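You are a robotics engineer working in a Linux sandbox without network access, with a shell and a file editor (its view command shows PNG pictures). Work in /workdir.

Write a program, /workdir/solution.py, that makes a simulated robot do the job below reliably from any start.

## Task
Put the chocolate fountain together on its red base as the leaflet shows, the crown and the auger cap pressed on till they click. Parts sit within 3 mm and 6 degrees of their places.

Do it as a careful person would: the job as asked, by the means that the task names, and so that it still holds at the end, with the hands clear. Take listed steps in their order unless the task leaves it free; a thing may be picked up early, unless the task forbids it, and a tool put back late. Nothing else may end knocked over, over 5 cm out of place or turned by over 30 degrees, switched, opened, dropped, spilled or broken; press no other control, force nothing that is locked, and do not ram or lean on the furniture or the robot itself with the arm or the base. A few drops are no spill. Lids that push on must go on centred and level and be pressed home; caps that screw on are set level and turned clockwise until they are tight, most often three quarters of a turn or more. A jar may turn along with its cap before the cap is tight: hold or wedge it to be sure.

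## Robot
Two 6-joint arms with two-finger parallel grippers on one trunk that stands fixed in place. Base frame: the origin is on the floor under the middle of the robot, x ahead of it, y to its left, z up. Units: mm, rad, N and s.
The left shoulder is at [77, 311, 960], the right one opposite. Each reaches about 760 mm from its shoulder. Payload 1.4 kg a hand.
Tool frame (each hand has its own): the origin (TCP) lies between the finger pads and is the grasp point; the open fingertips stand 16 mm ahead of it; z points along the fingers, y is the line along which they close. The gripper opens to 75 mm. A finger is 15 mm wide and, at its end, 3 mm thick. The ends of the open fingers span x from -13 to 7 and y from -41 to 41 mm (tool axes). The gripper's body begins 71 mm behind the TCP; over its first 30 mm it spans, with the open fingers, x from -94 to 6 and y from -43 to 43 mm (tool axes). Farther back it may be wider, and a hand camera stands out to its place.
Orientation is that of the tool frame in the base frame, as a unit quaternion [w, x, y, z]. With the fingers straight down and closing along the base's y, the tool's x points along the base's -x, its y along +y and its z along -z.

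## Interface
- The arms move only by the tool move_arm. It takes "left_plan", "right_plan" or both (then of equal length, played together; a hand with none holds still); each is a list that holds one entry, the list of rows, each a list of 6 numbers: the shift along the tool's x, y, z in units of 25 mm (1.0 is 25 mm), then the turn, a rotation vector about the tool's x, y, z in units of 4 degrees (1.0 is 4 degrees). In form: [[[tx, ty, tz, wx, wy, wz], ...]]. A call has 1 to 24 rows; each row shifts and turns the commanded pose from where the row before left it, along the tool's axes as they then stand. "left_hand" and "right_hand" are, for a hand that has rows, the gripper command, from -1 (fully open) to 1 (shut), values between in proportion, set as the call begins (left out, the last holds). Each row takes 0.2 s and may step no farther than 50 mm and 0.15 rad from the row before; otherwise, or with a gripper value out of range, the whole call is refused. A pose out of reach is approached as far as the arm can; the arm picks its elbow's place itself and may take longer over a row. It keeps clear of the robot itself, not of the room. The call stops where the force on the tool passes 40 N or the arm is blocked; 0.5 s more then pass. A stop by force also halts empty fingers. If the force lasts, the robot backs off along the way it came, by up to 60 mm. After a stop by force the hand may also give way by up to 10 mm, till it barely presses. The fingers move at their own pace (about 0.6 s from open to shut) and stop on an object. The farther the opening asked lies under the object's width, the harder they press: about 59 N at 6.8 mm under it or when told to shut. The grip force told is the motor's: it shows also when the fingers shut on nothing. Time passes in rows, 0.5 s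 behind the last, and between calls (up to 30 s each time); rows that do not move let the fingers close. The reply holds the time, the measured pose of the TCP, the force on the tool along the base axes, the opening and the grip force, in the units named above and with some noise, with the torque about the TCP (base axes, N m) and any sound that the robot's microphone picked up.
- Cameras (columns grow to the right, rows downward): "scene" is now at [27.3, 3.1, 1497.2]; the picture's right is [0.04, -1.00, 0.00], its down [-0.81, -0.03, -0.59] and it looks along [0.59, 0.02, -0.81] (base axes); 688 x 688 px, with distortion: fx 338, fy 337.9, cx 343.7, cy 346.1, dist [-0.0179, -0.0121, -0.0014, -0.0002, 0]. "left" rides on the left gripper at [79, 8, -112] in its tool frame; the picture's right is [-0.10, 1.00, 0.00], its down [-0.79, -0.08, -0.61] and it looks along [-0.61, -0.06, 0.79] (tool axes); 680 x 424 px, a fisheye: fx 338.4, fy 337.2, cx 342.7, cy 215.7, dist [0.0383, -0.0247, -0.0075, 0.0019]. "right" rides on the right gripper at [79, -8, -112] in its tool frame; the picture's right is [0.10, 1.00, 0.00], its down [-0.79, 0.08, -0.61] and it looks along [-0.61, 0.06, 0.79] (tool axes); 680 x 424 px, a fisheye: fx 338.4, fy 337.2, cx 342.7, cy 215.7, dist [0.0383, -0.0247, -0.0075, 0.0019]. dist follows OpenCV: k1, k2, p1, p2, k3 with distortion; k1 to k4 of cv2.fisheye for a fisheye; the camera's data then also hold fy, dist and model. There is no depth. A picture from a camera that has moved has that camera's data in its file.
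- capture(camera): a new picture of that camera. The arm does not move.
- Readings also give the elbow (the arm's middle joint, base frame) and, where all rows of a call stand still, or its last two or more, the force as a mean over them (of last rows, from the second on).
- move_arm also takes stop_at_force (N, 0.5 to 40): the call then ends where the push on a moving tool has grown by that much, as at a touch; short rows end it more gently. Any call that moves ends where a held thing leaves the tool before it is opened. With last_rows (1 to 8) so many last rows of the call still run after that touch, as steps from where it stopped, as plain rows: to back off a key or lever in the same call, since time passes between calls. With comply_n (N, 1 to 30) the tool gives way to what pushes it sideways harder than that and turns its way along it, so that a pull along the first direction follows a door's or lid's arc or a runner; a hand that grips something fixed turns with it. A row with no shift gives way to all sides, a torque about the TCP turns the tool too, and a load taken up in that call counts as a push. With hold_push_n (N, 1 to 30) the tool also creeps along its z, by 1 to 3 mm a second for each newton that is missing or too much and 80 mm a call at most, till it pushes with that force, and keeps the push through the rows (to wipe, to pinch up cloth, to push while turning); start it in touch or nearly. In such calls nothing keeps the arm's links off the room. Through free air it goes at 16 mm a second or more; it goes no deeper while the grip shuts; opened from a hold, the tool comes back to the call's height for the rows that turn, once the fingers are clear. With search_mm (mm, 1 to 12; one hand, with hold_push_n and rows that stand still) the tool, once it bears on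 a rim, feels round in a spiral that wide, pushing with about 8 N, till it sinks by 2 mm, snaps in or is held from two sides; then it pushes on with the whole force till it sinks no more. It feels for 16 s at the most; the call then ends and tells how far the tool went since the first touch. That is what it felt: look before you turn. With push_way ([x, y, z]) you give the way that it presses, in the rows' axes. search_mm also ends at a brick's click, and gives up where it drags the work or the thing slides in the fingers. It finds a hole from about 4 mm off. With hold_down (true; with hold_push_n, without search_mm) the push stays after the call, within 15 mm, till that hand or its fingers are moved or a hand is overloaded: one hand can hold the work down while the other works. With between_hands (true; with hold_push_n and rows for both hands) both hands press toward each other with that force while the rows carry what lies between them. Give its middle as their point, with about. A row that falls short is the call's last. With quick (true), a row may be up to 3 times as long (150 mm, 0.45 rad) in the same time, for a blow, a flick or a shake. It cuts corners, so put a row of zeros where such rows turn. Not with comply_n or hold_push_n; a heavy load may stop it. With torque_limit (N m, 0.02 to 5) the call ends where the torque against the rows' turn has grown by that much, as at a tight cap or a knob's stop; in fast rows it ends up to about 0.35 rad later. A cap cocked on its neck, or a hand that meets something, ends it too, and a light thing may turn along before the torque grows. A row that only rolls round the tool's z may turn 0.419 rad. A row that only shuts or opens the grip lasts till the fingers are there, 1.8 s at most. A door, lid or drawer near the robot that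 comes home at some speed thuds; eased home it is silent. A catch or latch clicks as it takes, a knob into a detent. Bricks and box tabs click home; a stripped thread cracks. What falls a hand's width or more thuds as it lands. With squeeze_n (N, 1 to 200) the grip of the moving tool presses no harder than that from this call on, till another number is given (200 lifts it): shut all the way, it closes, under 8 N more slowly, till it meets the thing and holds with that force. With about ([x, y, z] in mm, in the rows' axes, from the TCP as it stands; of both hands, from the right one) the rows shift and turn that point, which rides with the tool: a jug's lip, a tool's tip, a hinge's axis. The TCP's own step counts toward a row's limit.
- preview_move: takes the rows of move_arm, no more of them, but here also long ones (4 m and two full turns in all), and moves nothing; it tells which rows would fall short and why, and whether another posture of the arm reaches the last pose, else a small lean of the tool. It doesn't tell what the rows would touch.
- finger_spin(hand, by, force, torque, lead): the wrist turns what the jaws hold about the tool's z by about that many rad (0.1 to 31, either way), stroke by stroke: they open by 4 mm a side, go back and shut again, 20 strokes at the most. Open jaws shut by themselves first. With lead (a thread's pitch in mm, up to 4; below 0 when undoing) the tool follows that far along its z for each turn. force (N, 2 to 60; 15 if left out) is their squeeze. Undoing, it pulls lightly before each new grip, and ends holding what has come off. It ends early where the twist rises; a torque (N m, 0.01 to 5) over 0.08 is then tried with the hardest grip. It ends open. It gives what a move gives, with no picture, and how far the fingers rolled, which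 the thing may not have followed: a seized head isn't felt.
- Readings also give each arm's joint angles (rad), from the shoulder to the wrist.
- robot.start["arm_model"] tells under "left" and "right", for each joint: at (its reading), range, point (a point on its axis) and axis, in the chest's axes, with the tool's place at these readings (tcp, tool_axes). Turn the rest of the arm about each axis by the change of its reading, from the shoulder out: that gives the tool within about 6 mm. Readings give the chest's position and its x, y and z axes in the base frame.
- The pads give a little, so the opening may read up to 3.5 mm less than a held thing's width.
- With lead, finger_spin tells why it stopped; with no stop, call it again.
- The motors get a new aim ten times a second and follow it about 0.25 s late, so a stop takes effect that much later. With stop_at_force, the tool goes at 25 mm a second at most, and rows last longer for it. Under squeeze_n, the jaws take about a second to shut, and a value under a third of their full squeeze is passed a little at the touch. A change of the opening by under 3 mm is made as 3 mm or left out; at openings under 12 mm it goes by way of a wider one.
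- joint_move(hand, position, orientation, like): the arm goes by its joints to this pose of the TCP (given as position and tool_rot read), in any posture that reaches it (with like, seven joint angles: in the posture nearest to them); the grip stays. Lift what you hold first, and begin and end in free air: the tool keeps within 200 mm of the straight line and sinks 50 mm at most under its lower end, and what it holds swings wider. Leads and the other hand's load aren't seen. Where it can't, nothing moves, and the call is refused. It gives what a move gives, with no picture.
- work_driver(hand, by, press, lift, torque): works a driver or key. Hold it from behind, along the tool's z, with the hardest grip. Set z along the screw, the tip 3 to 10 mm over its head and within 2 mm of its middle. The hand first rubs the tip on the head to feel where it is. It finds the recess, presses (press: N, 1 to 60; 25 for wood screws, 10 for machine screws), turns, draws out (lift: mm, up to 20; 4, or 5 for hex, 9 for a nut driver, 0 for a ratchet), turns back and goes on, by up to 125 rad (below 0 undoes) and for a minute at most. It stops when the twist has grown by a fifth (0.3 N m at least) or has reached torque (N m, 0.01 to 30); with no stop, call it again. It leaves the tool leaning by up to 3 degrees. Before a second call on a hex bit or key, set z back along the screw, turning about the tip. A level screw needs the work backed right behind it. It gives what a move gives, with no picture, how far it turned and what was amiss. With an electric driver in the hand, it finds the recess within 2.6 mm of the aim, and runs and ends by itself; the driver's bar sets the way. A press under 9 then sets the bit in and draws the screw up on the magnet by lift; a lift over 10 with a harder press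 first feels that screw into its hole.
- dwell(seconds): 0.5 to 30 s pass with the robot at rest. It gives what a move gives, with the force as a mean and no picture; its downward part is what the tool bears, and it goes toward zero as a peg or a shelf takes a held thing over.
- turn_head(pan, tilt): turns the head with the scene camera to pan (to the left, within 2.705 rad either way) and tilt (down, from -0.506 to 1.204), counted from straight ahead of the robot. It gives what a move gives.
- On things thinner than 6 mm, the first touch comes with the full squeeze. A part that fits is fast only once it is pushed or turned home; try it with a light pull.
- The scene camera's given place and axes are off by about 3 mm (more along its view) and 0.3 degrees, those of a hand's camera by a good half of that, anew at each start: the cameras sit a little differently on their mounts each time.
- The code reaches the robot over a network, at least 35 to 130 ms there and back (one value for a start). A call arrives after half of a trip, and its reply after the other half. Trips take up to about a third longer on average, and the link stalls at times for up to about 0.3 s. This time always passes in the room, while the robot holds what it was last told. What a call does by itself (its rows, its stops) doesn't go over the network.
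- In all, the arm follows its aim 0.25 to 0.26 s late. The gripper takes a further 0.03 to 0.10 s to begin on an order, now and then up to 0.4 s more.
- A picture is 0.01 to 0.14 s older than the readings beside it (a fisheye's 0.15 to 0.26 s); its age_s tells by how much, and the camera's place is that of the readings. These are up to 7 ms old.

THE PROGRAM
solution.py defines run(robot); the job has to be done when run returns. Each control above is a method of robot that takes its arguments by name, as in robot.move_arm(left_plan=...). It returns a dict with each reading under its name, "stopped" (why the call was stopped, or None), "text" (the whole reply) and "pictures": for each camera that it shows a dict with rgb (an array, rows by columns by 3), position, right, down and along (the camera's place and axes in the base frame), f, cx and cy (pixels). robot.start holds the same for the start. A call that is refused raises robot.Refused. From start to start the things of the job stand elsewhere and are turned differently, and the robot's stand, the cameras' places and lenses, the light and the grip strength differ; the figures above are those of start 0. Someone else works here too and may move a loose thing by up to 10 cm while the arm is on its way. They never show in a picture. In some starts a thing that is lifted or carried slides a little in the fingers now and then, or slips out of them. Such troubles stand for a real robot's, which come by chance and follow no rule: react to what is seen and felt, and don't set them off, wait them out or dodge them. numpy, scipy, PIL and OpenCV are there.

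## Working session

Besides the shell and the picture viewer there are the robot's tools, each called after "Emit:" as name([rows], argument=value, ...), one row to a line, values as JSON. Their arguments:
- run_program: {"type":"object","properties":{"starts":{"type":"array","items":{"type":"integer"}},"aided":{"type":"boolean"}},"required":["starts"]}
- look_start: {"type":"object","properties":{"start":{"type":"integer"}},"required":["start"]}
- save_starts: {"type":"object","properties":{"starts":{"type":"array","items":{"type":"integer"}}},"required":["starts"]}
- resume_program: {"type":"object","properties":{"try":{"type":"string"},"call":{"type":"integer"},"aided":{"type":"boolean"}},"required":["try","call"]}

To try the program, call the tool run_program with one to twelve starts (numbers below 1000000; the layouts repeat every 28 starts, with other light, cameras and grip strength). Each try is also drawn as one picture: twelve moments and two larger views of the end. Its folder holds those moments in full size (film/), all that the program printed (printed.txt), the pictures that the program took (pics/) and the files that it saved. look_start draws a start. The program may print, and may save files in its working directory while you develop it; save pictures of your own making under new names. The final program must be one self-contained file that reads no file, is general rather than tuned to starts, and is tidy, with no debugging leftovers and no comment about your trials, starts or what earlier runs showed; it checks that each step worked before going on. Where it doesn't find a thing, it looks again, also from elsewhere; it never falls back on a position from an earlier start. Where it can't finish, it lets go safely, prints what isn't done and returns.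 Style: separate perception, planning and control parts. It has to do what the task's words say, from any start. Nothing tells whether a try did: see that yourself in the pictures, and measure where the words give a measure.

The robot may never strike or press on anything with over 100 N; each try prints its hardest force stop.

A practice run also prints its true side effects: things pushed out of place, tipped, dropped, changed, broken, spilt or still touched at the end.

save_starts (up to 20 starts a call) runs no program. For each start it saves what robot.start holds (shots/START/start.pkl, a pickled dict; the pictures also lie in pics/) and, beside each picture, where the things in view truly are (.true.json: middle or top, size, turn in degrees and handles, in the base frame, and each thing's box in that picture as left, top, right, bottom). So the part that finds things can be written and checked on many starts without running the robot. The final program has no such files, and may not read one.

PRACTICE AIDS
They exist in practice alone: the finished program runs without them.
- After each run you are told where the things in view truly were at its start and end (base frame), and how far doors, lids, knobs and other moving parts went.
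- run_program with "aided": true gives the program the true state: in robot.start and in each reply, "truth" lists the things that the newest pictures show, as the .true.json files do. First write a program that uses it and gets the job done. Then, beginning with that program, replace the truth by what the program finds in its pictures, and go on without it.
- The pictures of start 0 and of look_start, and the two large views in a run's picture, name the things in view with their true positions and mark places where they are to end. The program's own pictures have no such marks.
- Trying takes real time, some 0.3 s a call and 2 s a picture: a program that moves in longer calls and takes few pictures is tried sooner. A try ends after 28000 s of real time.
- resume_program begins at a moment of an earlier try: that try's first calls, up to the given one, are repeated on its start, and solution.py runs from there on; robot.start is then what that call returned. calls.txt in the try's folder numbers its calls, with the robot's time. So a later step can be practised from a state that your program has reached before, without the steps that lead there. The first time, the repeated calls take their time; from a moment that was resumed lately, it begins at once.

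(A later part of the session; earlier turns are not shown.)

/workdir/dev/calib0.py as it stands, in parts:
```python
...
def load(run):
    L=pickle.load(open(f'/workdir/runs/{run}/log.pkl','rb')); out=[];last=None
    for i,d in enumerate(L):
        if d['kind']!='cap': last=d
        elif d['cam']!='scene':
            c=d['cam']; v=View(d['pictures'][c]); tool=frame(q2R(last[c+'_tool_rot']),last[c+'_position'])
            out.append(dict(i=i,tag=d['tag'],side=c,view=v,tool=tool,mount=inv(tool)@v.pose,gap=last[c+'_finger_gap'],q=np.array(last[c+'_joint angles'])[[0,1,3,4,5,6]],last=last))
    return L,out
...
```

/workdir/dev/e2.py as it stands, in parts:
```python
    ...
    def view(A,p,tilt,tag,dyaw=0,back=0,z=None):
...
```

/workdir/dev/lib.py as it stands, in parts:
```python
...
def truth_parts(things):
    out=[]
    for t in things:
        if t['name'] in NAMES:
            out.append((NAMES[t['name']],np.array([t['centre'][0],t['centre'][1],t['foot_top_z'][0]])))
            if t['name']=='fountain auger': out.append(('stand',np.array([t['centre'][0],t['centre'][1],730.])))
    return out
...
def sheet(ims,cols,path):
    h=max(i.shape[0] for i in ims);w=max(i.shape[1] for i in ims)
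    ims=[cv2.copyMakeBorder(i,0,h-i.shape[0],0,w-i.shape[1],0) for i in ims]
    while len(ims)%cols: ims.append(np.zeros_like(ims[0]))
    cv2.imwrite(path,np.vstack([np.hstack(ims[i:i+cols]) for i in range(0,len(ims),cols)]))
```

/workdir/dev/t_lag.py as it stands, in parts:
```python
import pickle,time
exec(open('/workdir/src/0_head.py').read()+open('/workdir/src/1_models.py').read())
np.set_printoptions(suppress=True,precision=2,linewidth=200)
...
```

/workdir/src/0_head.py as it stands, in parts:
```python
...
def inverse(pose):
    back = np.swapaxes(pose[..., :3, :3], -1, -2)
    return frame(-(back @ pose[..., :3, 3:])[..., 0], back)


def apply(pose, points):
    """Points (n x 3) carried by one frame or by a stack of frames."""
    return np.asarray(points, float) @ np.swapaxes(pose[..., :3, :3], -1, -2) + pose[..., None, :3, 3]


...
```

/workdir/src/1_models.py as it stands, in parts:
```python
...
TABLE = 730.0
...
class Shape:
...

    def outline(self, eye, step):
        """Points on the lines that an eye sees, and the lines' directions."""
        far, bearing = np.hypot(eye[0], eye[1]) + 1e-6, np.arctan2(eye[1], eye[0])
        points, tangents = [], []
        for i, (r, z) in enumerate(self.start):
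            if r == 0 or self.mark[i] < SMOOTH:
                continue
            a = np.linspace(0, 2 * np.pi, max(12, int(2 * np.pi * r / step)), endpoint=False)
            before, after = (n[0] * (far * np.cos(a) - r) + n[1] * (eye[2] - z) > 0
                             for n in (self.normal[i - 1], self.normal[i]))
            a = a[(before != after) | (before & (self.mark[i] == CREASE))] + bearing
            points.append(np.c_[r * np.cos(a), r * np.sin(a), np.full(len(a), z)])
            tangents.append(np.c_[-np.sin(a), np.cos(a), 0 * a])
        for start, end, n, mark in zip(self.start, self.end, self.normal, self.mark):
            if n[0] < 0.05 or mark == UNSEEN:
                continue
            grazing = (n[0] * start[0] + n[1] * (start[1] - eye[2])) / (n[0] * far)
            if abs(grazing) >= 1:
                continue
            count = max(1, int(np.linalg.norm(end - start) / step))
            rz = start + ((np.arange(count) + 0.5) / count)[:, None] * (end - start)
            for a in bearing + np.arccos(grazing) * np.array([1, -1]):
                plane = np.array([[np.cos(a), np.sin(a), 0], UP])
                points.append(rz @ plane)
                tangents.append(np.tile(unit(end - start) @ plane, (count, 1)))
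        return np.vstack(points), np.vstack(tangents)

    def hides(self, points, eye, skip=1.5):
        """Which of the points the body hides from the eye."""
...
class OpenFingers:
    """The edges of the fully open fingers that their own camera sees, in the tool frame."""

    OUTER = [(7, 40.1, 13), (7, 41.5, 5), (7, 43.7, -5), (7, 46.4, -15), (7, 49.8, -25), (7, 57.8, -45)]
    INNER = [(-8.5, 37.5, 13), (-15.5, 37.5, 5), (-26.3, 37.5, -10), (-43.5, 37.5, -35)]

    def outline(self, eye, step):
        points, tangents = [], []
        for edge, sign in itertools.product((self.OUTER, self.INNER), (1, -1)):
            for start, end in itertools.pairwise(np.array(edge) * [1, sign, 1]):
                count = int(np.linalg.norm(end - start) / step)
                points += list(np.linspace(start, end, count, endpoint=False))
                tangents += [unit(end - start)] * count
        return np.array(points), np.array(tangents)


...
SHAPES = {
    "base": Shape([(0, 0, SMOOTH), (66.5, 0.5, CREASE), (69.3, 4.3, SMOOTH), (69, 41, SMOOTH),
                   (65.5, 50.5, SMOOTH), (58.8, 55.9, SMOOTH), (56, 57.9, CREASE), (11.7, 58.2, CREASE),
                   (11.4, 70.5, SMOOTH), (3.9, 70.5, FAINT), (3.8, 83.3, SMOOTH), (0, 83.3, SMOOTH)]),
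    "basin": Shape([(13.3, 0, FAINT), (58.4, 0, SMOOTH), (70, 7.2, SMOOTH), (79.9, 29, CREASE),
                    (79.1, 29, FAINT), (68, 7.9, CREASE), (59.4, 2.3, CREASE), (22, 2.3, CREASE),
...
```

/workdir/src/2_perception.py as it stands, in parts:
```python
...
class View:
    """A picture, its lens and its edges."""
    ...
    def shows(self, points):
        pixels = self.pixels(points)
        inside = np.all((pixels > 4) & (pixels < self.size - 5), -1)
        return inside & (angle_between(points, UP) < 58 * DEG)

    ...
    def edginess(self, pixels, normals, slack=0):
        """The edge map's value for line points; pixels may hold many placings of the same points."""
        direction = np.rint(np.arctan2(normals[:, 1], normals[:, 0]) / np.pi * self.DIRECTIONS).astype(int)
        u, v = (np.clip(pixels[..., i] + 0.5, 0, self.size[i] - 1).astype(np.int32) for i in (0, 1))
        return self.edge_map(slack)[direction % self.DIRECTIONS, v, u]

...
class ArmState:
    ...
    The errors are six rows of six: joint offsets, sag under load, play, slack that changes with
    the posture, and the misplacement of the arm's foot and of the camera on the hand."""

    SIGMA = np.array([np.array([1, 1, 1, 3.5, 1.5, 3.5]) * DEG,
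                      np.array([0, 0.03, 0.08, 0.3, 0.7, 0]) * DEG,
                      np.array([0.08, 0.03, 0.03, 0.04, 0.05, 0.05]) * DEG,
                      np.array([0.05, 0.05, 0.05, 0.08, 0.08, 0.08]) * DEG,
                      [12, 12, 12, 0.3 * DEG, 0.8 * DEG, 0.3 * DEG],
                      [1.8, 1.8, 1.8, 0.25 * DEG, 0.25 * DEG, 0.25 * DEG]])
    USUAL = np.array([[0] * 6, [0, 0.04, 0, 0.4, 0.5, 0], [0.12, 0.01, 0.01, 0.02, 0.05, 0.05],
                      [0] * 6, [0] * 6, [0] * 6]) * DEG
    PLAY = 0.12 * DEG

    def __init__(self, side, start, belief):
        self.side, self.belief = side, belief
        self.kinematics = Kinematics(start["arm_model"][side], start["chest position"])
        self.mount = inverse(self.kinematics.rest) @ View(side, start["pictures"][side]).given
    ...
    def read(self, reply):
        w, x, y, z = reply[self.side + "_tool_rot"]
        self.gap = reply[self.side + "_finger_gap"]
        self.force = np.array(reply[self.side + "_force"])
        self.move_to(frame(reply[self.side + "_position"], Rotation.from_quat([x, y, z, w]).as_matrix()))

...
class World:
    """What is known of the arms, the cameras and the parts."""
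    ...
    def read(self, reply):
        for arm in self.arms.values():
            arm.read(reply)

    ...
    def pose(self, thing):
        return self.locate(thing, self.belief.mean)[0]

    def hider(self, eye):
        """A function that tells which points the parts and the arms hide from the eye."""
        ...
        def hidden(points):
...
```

```bash
cd /workdir/src; python3 - <<'E'
s=open('1_models.py').read()
a=s.index("    OUTER = ["); b=s.index("    def outline(self, eye, step):\n        points, tangents = [], []\n        for edge")
s=s[:a]+'''    OUTER = [(7, 39.65, 13), (7, 41.2, 5), (7, 42.85, -5), (7, 45.05, -15), (7, 49.4, -25), (7, 57.7, -45)]
    INNER = [(-6.8, 37.5, 13), (-14.3, 37.5, 5), (-24.7, 37.5, -10), (-40.4, 37.5, -35)]

'''+s[b:]
open('1_models.py','w').write(s)
s=open('2_perception.py').read()
s=s.replace("[1.8, 1.8, 1.8, 0.25 * DEG","[1.1, 1.1, 2.2, 0.25 * DEG")
open('2_perception.py','w').write(s)
E
cat > 3_finding.py <<'E'


class Survey:
    """Looks over the table in one view for parts that stand upright, and for what else is on it."""

    AREA = np.array([[130, -600], [830, 600]])

    def __init__(self, world, view):
        self.world, self.view = world, view
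        camera = world.pose(view)
        self.eye, self.back = camera[:3, 3], inverse(camera)
        self.hidden = world.hider(self.eye)

    def pixels(self, points):
        return self.view.pixels(apply(self.back, points))

    def template(self, kind, spot):
        """The lines that a part would show at a spot: points in the room, pixels, normals."""
        shape, eye = SHAPES[kind], self.eye - spot
        points, tangents = shape.outline(eye, World.SPACING * np.linalg.norm(eye) / self.view.focal[0])
        keep = ~shape.hides(points, eye) & self.view.shows(apply(self.back, points + spot))
        points = points[keep] + spot
        normals = self.view.normals(apply(self.back, points), tangents[keep] @ self.back[:3, :3].T)
        return points, self.pixels(points), normals, np.mean(keep)

    def peaks(self, kind, count=12):
        """The spots on the table at which the picture's edges match the part best."""
        tile, found = 40, []
        for x, y in itertools.product(*(np.arange(low, high, tile) for low, high in self.AREA.T)):
            spot = np.array([x, y, TABLE])
            if not self.view.shows(apply(self.back, [spot]))[0]:
                continue
            points, pixels, normals, _ = self.template(kind, spot)
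            if len(points) < 10:
                continue
            pick = slice(None, None, 1 + len(points) // 90)
            motion = np.stack([self.pixels(points[pick] + axis) - pixels[pick] for axis in np.eye(3)[:2]])
            steps = [np.linspace(-0.5, 0.5, int(tile * np.linalg.norm(m, axis=1).max() * 1.2) + 2) for m in motion]
            shifts = tile * np.stack(np.meshgrid(*steps), -1).reshape(-1, 2)
            score = self.view.edginess(pixels[pick] + np.tensordot(shifts, motion, 1), normals[pick]).mean(1)
            found.append((score.max(), spot + np.r_[shifts[score.argmax()], 0]))
        best = []
        for score, spot in sorted(found, key=lambda peak: -peak[0]):
            if all(np.linalg.norm(spot - other) > 12 for _, other in best):
                best.append((score, spot))
            if len(best) == count:
                break
        return best
E
cd ../dev; export OMP_NUM_THREADS=1 OPENBLAS_NUM_THREADS=1; cat > t_det.py <<'E'
from lib import *
out={}
for n in map(int,sys.argv[1].split(',')):
    s=pickle.load(open(f'/workdir/shots/{n}/start.pkl','rb')); W=World(s); v=View('scene',s['pictures']['scene']); S=Survey(W,v)
    tp=truth_parts(json.load(open(f'/workdir/shots/{n}/pics/000_scene.true.json'))['things']); t=time.time(); line=[]
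    for kind in SHAPES:
        if kind in('fingers','auger'): continue
        pk=S.peaks(kind); T=[p for k,p in tp if k==kind]
        lab=[any(np.linalg.norm(p[:2]-q[:2])<14 for q in T) for _,p in pk]
        vis=[1-S.hidden(S.template(kind,q)[0]).mean() for q in T]
        fs=[(sc,p) for (sc,p),l in zip(pk,lab) if not l][0]
        near=min(tp,key=lambda a:np.linalg.norm(a[1][:2]-fs[1][:2]))
        line.append('%s %s(v%s) f%.2f%s'%(kind[:5],'/'.join('%.2f'%sc for (sc,_),l in zip(pk,lab) if l) or '-','/'.join('%.1f'%x for x in vis),fs[0],'@'+near[0][:5] if np.linalg.norm(near[1][:2]-fs[1][:2])<40 else ''))
    print(n,'%.1fs'%(time.time()-t),' | '.join(line))
E
python3 t_det.py 0,1,2,3,4,5,6,7 > o0.txt & python3 t_det.py 8,9,10,11,12,13,14,15 > o13.txt; wait; cat o0.txt o13.txt
```

```text
0 7.0s base 0.48(v1.0) f0.31@basin | basin 0.46(v1.0) f0.30@basin | tower 0.34(v1.0) f0.22 | large 0.47(v1.0) f0.33@basin | mediu 0.38(v1.0) f0.40@large | small 0.38(v1.0) f0.41@space | space 0.59/0.57(v1.0/1.0) f0.45@large | crown 0.41(v1.0) f0.46@space | cap 0.59(v1.0) f0.48 | stand -(v1.0) f0.28@space
1 8.0s base 0.50(v1.0) f0.20 | basin -(v0.0) f0.31@base | tower -(v0.0) f0.20@small | large 0.29(v0.3) f0.28@space | mediu -(v0.2) f0.30@crown | small 0.41(v0.7) f0.39@space | space 0.56/0.56(v1.0/1.0) f0.44@small | crown 0.41(v1.0) f0.44@space | cap 0.59(v1.0) f0.46@base | stand -(v0.0) f0.28@crown
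2 7.8s base 0.21(v0.4) f0.21@basin | basin 0.28(v0.2) f0.20@large | tower -(v0.0) f0.23 | large 0.45(v1.0) f0.28@space | mediu 0.42(v1.0) f0.41@large | small 0.37(v1.0) f0.42@space | space 0.59/0.57(v1.0/0.9) f0.44@large | crown 0.39(v1.0) f0.43@space | cap 0.57(v1.0) f0.44 | stand 0.26(v0.2) f0.29@crown
3 7.0s base 0.39/0.14(v0.8) f0.18@base | basin 0.17(v0.1) f0.25@base | tower -(v0.0) f0.22@space | large 0.45(v0.9) f0.27@base | mediu 0.43(v1.0) f0.41@large | small 0.35(v1.0) f0.42@space | space 0.59/0.57(v1.0/1.0) f0.44@crown | crown 0.41(v1.0) f0.45@space | cap 0.60(v1.0) f0.52 | stand -(v0.0) f0.28@space
4 7.1s base 0.51(v1.0) f0.31@basin | basin 0.44(v1.0) f0.31 | tower 0.32(v1.0) f0.22@space | large 0.49(v1.0) f0.34@basin | mediu 0.44(v1.0) f0.42@large | small 0.40(v1.0) f0.43@mediu | space 0.60/0.58/0.27(v1.0/1.0) f0.43@large | crown 0.38(v1.0) f0.44@space | cap 0.58(v1.0) f0.47 | stand 0.22(v1.0) f0.26@small
5 7.1s base 0.35/0.18(v0.7) f0.18@basin | basin -(v0.0) f0.23@base | tower 0.33(v1.0) f0.24 | large 0.41(v0.9) f0.29@space | mediu 0.44(v1.0) f0.36@large | small 0.39(v1.0) f0.43@space | space 0.60/0.59(v1.0/1.0) f0.45@large | crown 0.40(v1.0) f0.45@space | cap 0.57(v1.0) f0.42 | stand 0.22(v1.0) f0.29@space
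6 7.4s base 0.48(v1.0) f0.33@basin | basin 0.46(v1.0) f0.27@base | tower 0.36(v1.0) f0.23 | large 0.50(v1.0) f0.32@basin | mediu 0.44(v1.0) f0.42@large | small 0.43(v1.0) f0.43@space | space 0.62/0.59(v1.0/1.0) f0.45@large | crown 0.24(v1.0) f0.44@space | cap 0.57(v1.0) f0.42 | stand 0.26(v1.0) f0.28@space
7 7.5s base 0.45(v1.0) f0.29@basin | basin 0.43(v1.0) f0.28@base | tower 0.32(v1.0) f0.26 | large 0.45(v1.0) f0.35@basin | mediu 0.36(v0.9) f0.36@large | small 0.40(v1.0) f0.41@space | space 0.58/0.55/0.32(v1.0/1.0) f0.43@crown | crown 0.43(v1.0) f0.45@space | cap -(v1.0) f0.48 | stand -(v0.0) f0.29@space
8 7.8s base 0.41(v0.7) f0.18@base | basin -(v0.0) f0.26@base | tower 0.37(v1.0) f0.23 | large 0.34(v0.5) f0.29 | mediu 0.45(v1.0) f0.34@space | small 0.42(v1.0) f0.43@space | space 0.62/0.61(v1.0/1.0) f0.46@crown | crown 0.44(v1.0) f0.46@space | cap 0.58(v1.0) f0.46@crown | stand 0.23(v1.0) f0.29@small
9 7.6s base 0.52(v1.0) f0.19@base | basin -(v0.1) f0.32@base | tower -(v0.0) f0.22@space | large 0.49(v0.9) f0.28@base | mediu 0.43(v1.0) f0.43@large | small 0.35(v1.0) f0.42@space | space 0.60/0.56(v1.0/1.0) f0.43@large | crown 0.39(v1.0) f0.45@space | cap 0.59(v1.0) f0.51 | stand -(v0.6) f0.26@space
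10 7.3s base 0.29(v0.4) f0.17 | basin 0.16/0.14(v0.0) f0.19@base | tower 0.22(v0.7) f0.21@space | large 0.32(v0.7) f0.26@space | mediu 0.44(v1.0) f0.29@space | small 0.39(v1.0) f0.39@mediu | space 0.58/0.36(v1.0/0.5) f0.43@crown | crown 0.43(v1.0) f0.43@space | cap -(v0.4) f0.41 | stand 0.22(v1.0) f0.26@mediu
11 7.6s base 0.30(v0.4) f0.20@basin | basin 0.15(v0.1) f0.19@base | tower 0.19(v0.5) f0.25 | large 0.40(v0.8) f0.29@space | mediu 0.42(v1.0) f0.42@large | small 0.39(v1.0) f0.42@space | space 0.59/0.58(v0.6/1.0) f0.46@crown | crown 0.39(v1.0) f0.44@space | cap 0.59(v1.0) f0.46 | stand -(v0.5) f0.27@space
12 7.5s base 0.48(v1.0) f0.30@basin | basin 0.43/0.20(v1.0) f0.30@base | tower -(v0.0) f0.21 | large 0.48(v1.0) f0.36@basin | mediu 0.36(v1.0) f0.40@large | small 0.38(v0.9) f0.41@space | space 0.56/0.55(v1.0/1.0) f0.44@crown | crown 0.43(v1.0) f0.44@space | cap -(v0.0) f0.46 | stand -(v0.1) f0.30@crown
13 7.4s base 0.46/0.24(v0.9) f0.25@base | basin 0.20(v0.2) f0.29@base | tower 0.35(v1.0) f0.23@space | large 0.47(v1.0) f0.29@space | mediu 0.40(v1.0) f0.40@large | small 0.45(v1.0) f0.43@space | space 0.58/0.58(v1.0/1.0) f0.46@small | crown 0.42(v1.0) f0.44@space | cap 0.61(v1.0) f0.50@crown | stand 0.23(v0.4) f0.29@small
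14 7.3s base 0.48/0.19(v1.0) f0.15 | basin 0.12(v0.1) f0.29@base | tower 0.37(v1.0) f0.27 | large 0.48(v1.0) f0.30@space | mediu 0.42(v1.0) f0.38@large | small 0.37(v1.0) f0.39@space | space 0.58/0.55(v1.0/1.0) f0.48@crown | crown 0.37(v1.0) f0.44@space | cap 0.57(v1.0) f0.51 | stand 0.27(v1.0) f0.29@small
15 7.3s base 0.14(v0.1) f0.25@basin | basin 0.29/0.17(v0.2) f0.18@large | tower 0.30(v1.0) f0.29 | large 0.47(v1.0) f0.27@basin | mediu 0.42(v1.0) f0.43@large | small 0.20(v0.5) f0.39@space | space 0.56/0.41(v0.0/1.0) f0.49@large | crown 0.33(v1.0) f0.45@space | cap 0.57(v1.0) f0.48 | stand 0.21(v1.0) f0.26@space
```

```bash
cd /workdir/dev; export OMP_NUM_THREADS=1 OPENBLAS_NUM_THREADS=1; cat > t_col.py <<'E'
from lib import *
ims=[]
for n in (0,4,6,7,14,20):
    s=pickle.load(open(f'/workdir/shots/{n}/start.pkl','rb')); W=World(s); v=View('scene',s['pictures']['scene']); S=Survey(W,v)
    tp=truth_parts(json.load(open(f'/workdir/shots/{n}/pics/000_scene.true.json'))['things'])
    b=tp[0][1]; g=np.stack(np.meshgrid(np.arange(-200,-80,4),np.arange(-200,200,4),[0]),-1).reshape(-1,3)+b
    g=g[~S.hidden(g)]; uv=S.pixels(g).astype(int); lg=np.log(cv2.GaussianBlur(v.rgb,(0,0),.8)+12); t=np.median(lg[uv[:,1],uv[:,0]],0); d=lg-t
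    c=S.pixels([b])[0].astype(int); sl=np.s_[c[1]-80:c[1]+120,c[0]-200:c[0]+160]
    a=(d[...,0]+d[...,2])/2-d[...,1]; bb=d[...,0]-d[...,2]; l=d.mean(2)
    print(n,np.exp(t)-12,np.percentile(a[uv[:,1],uv[:,0]],[5,25,75])*100,np.percentile(bb[uv[:,1],uv[:,0]],[5,25,75])*100)
    ims+=[v.rgb[sl][...,::-1].astype(np.uint8)]+[cv2.applyColorMap(np.clip(128+x[sl]*k,0,255).astype(np.uint8),cv2.COLORMAP_TURBO) for x,k in((a,700),(bb,400),(l,128))]
sheet(ims,4,'a.png')
E
python3 t_col.py
```

```text
0 [177.27 186.35 155.03] [-1.04 -0.43  0.3 ] [-1.24 -0.48  0.66]
4 [187.29 199.11 175.69] [-0.43 -0.1   1.25] [-1.57 -0.64  0.37]
6 [163.08 174.5  148.02] [-0.74 -0.43  0.8 ] [-1.09 -0.27  0.63]
7 [154.62 164.65 143.61] [-0.82 -0.38  0.42] [-0.91 -0.34  0.51]
14 [159.05 172.5  148.33] [-1.32 -0.95  0.17] [-1.81 -0.77  0.5 ]
20 [154.19 167.41 152.87] [-0.98 -0.37  0.49] [-1.36 -0.43  0.71]
```

View /workdir/dev/a.png

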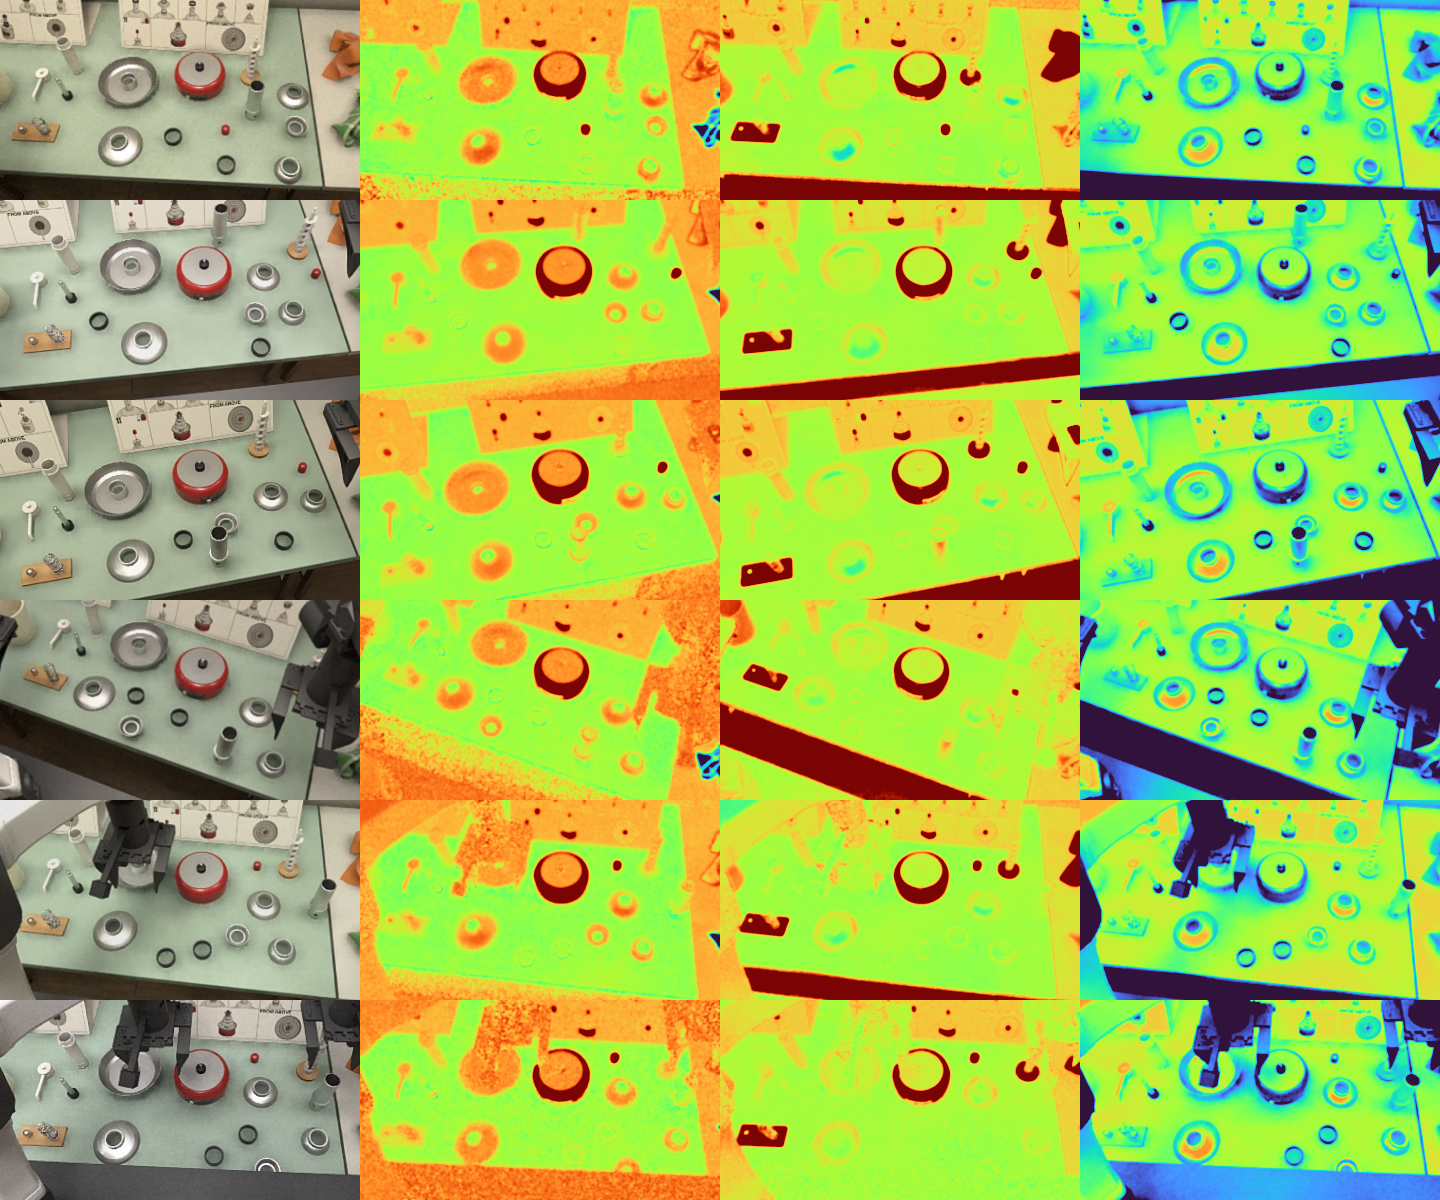

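```bash
cd /workdir/dev; export OMP_NUM_THREADS=1 OPENBLAS_NUM_THREADS=1; python3 - <<'E'
from lib import *
ims=[]
for n in (20,15):
    s=pickle.load(open(f'/workdir/shots/{n}/start.pkl','rb')); ims.append(np.ascontiguousarray(s['pictures']['scene']['rgb'][...,::-1])); print(s['pictures']['scene']['position'],s['head pan, tilt'])
sheet(ims,2,'a.png')
for n in range(28):
    s=pickle.load(open(f'/workdir/shots/{n}/start.pkl','rb'))
    tp=truth_parts(json.load(open(f'/workdir/shots/{n}/pics/000_scene.true.json'))['things'])
    print(n,np.round(s['head pan, tilt'],2),np.round(s['left_position']),np.round(s['right_position']),' '.join('%s(%d,%d)'%(k[:2],*p[:2]) for k,p in tp if k!='stand'))
E
```

```text
[  20.     2.9 1488.9] [0.044, 1.056]
[  19.5   -8.9 1488.9] [-0.134, 1.056]
0 [0.04 0.94] [ 265.  456. 1014.] [ 259. -467.  967.] ba(582,61) ba(559,255) au(600,-78) to(480,-79) la(377,243) sp(404,116) me(545,-193) sp(338,-17) sm(335,-162) cr(442,-188) ca(428,-13)
1 [0.02 1.  ] [308. 126. 968.] [ 310. -129.  970.] ba(502,25) ba(575,226) au(605,-212) to(530,-245) la(392,224) sp(323,100) me(499,-133) sp(385,-3) sm(366,-193) cr(360,-92) ca(617,-19)
2 [0.18 1.04] [315. 106. 969.] [ 298. -151.  969.] ba(520,83) ba(554,277) au(661,-186) to(453,-170) la(353,280) sp(355,-95) me(524,-75) sp(386,122) sm(346,-187) cr(424,-39) ca(609,-63)
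3 [0.2  1.08] [ 302.  143. 1007.] [ 309. -124.  968.] ba(520,85) ba(520,268) au(589,-133) to(490,-154) la(343,281) sp(340,88) me(478,-62) sp(294,-36) sm(280,-154) cr(379,-20) ca(358,-145)
4 [-0.11  1.08] [308. 375. 966.] [ 294. -330. 1020.] ba(487,-75) ba(535,109) au(544,-338) to(597,-129) la(324,85) sp(388,192) me(475,-230) sp(280,-184) sm(362,-279) cr(363,-186) ca(463,-365)
5 [0.32 1.09] [307. 131. 969.] [ 260. -468.  967.] ba(559,71) ba(566,265) au(692,-176) to(546,-184) la(387,302) sp(356,-141) me(533,-86) sp(369,43) sm(457,-192) cr(389,-50) ca(452,-51)
6 [-0.2  1.1] [301. 396. 967.] [ 321. -313. 1031.] ba(577,-71) ba(583,136) au(651,-242) to(353,-73) la(394,126) sp(419,-1) me(501,-235) sp(369,-231) sm(465,-336) cr(435,-107) ca(564,-336)
7 [0.37 1.04] [244. 484. 968.] [319. -94. 968.] ba(546,128) ba(580,317) au(611,-127) to(348,14) la(404,371) sp(432,264) me(500,-35) sp(412,140) sm(375,-100) cr(341,237) ca(405,2)
8 [0.18 1.03] [298. 149. 968.] [ 271. -449. 1001.] ba(530,85) ba(530,268) au(650,-122) to(512,-205) la(350,283) sp(387,114) me(487,-92) sp(383,41) sm(336,-179) cr(334,-70) ca(299,127)
9 [0.27 1.08] [ 294.  159. 1011.] [ 305. -133.  969.] ba(487,82) ba(521,275) au(585,-118) to(511,-158) la(329,311) sp(295,116) me(475,-67) sp(326,-169) sm(410,-175) cr(379,-71) ca(369,120)
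10 [-0.16  1.  ] [271.  39. 970.] [ 294. -265.  969.] ba(544,-18) ba(575,178) au(618,-256) to(498,-275) la(402,182) sp(400,-65) me(525,-167) sp(386,8) sm(378,-269) cr(400,-163) ca(557,-316)
11 [-0.13  1.02] [270.  45. 969.] [ 326. -223. 1029.] ba(530,-15) ba(533,173) au(564,-279) to(489,-290) la(365,183) sp(334,43) me(491,-171) sp(313,-67) sm(345,-304) cr(384,-187) ca(653,-261)
12 [-0.23  0.99] [294. 412. 964.] [ 280. -181. 1030.] ba(543,-18) ba(578,166) au(597,-228) to(526,-259) la(397,184) sp(380,-125) me(488,-157) sp(412,1) sm(428,-286) cr(313,-229) ca(572,-316)
13 [-0.01  1.1 ] [312. 119. 968.] [ 296. -154. 1003.] ba(446,32) ba(479,234) au(492,-240) to(519,-100) la(312,228) sp(311,2) me(415,-135) sp(235,48) sm(265,-237) cr(292,-109) ca(298,74)
14 [0.11 0.96] [348. 185. 969.] [ 266. -458.  968.] ba(520,90) ba(547,266) au(583,-141) to(457,-204) la(357,285) sp(299,146) me(467,-76) sp(327,65) sm(345,-121) cr(367,-14) ca(582,-55)
15 [-0.13  1.06] [273.  15. 968.] [ 302. -253.  968.] ba(539,-14) ba(508,172) au(554,-269) to(686,-280) la(336,177) sp(345,28) me(489,-171) sp(347,-80) sm(446,-300) cr(323,-177) ca(366,-245)
16 [0.18 1.  ] [347. 187. 969.] [ 311. -118.  969.] ba(555,85) ba(580,267) au(650,-175) to(455,-172) la(420,334) sp(400,108) me(521,-74) sp(374,187) sm(368,-151) cr(373,-39) ca(620,-87)
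17 [0.14 1.16] [315. 109. 969.] [ 294. -157. 1024.] ba(427,44) ba(386,244) au(466,-145) to(383,-94) la(220,282) sp(261,4) me(360,-240) sp(274,111) sm(204,-210) cr(295,-101) ca(209,102)
18 [0.2  1.09] [342. 198. 968.] [320. -92. 968.] ba(440,64) ba(490,244) au(521,-66) to(462,-184) la(322,305) sp(294,111) me(415,-89) sp(292,4) sm(282,-177) cr(274,-74) ca(549,31)
19 [0.09 1.05] [ 260.   83. 1018.] [ 291. -164. 1023.] ba(494,42) ba(521,224) au(573,-235) to(326,-203) la(342,213) sp(304,15) me(501,-110) sp(312,105) sm(426,-232) cr(394,-78) ca(598,-51)
20 [0.04 1.06] [315. 114. 968.] [ 336. -205.  968.] ba(413,44) ba(431,227) au(450,-227) to(358,-241) la(244,234) sp(273,-72) me(388,-106) sp(220,5) sm(266,-230) cr(188,-112) ca(481,-92)
21 [0.13 1.04] [269.  50. 968.] [ 315. -235.  968.] ba(398,39) ba(430,229) au(527,-222) to(416,-241) la(236,188) sp(227,300) me(382,-143) sp(260,-49) sm(254,-254) cr(275,44) ca(230,-184)
22 [-0.01  1.08] [309. 121. 968.] [ 290. -164. 1014.] ba(417,43) ba(462,239) au(544,-215) to(532,-122) la(276,240) sp(277,85) me(423,-122) sp(238,-52) sm(400,-280) cr(281,-171) ca(558,73)
23 [0.16 1.09] [299. 146. 969.] [ 296. -153.  968.] ba(458,78) ba(480,268) au(524,-92) to(279,-130) la(301,278) sp(334,38) me(434,-122) sp(287,104) sm(297,-221) cr(283,-44) ca(575,-191)
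24 [-0.13  1.08] [270.  45. 968.] [ 318. -232.  968.] ba(440,-17) ba(452,179) au(553,-216) to(445,-314) la(276,156) sp(327,39) me(444,-163) sp(282,-59) sm(357,-276) cr(293,-142) ca(489,-247)
25 [0.02 1.08] [296. 403. 967.] [ 312. -243. 1014.] ba(494,-18) ba(567,182) au(558,-280) to(643,-82) la(390,159) sp(319,34) me(476,-171) sp(343,-52) sm(348,-274) cr(368,-178) ca(468,-283)
26 [-0.06  1.07] [268.  55. 970.] [ 316. -235.  969.] ba(503,-19) ba(483,172) au(516,-152) to(466,-286) la(301,168) sp(287,21) me(379,-176) sp(323,-65) sm(368,21) cr(372,-284) ca(644,-289)
27 [0.08 1.06] [300. 146. 969.] [ 258. -470.  967.] ba(459,82) ba(529,273) au(635,-155) to(519,-233) la(362,303) sp(314,79) me(486,-74) sp(264,-91) sm(364,-193) cr(356,-89) ca(562,-143)
```

View /workdir/dev/a.png

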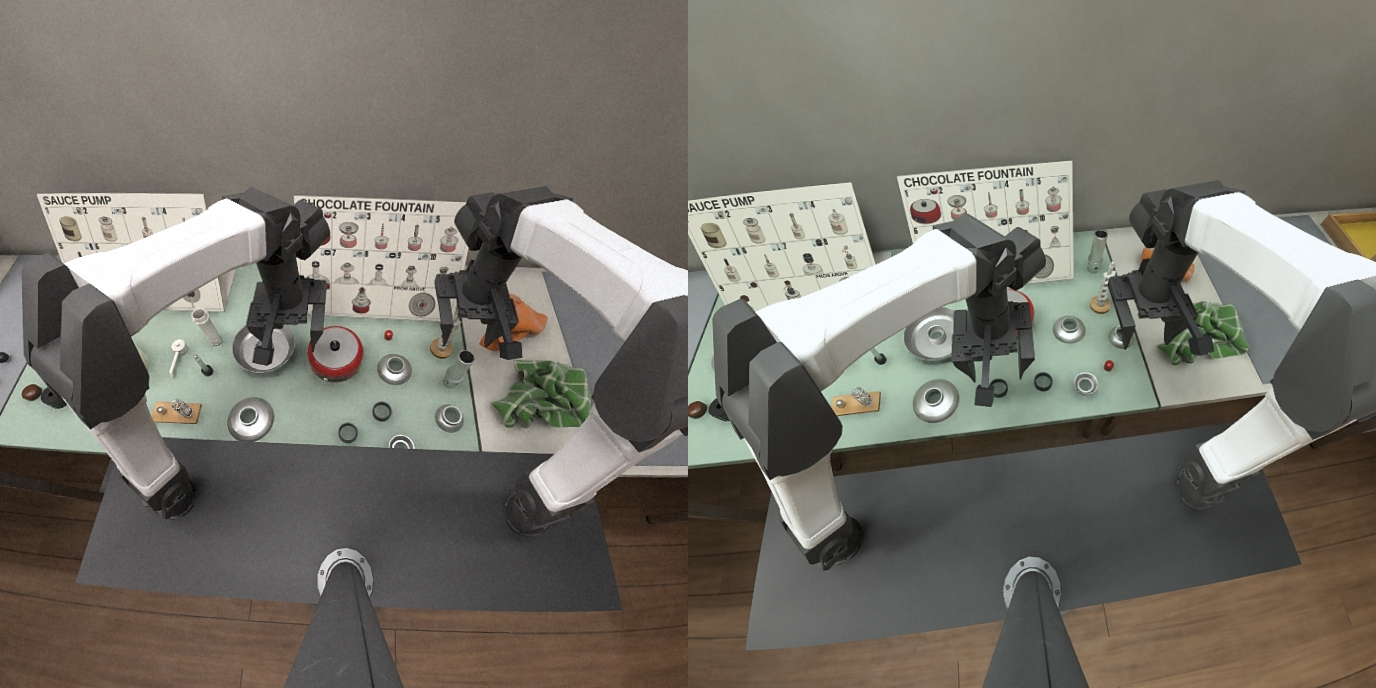

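```bash
cd /workdir/dev; export OMP_NUM_THREADS=1 OPENBLAS_NUM_THREADS=1; python3 - <<'E'
from lib import *
from scipy.optimize import least_squares
s=pickle.load(open('/workdir/shots/15/start.pkl','rb')); v=View('scene',s['pictures']['scene']); B=inverse(v.given)
def bp(uv,z): return least_squares(lambda p:v.pixels(apply(B,[[p[0],p[1],z]]))[0]-uv,[100,0]).x
for z in (850,870,890,900):
    print(z,[bp(np.array(u)-[688,0],z).round() for u in((747,650),(1301,564),(775,482),(1240,424),(1032,580),(838,548),(1200,485))])
ims=[]
L=pickle.load(open('/workdir/runs/006_start13/log.pkl','rb'))
sc=[]
for i,d in enumerate(L):
    if d['kind']=='cap' and d['cam']!='scene':
        v=View(d['cam'],d['pictures'][d['cam']]); X=np.c_[np.full(20,150),np.linspace(-400,400,20),np.full(20,880)]
        sc.append((v.shows(apply(inverse(v.given),X)).sum(),i))
sc.sort(reverse=True); print(sc[:6])
for _,i in sc[:2]: ims.append(np.ascontiguousarray(L[i]['pictures'][L[i]['cam']]['rgb'][::-1,::-1,::-1]))
sheet(ims,2,'a.png')
E
grep -h "body" -r /workdir/runs/*/printed.txt | cut -c1-400 | head -5
```

```text
850 [array([-85., 436.]), array([ -85., -437.]), array([162., 435.]), array([ 153., -432.]), array([-40.,  -1.]), array([ 43., 308.]), array([  58., -314.])]
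870 [array([-82., 422.]), array([ -82., -423.]), array([157., 421.]), array([ 149., -418.]), array([-38.,  -2.]), array([ 42., 298.]), array([  57., -304.])]
890 [array([-79., 408.]), array([ -78., -410.]), array([153., 407.]), array([ 145., -405.]), array([-36.,  -2.]), array([ 42., 288.]), array([  56., -295.])]
900 [array([-77., 401.]), array([ -77., -403.]), array([151., 400.]), array([ 143., -398.]), array([-35.,  -2.]), array([ 41., 283.]), array([  55., -290.])]
[(np.int64(18), 188), (np.int64(17), 65), (np.int64(17), 21), (np.int64(17), 19), (np.int64(17), 17), (np.int64(17), 15)]
```

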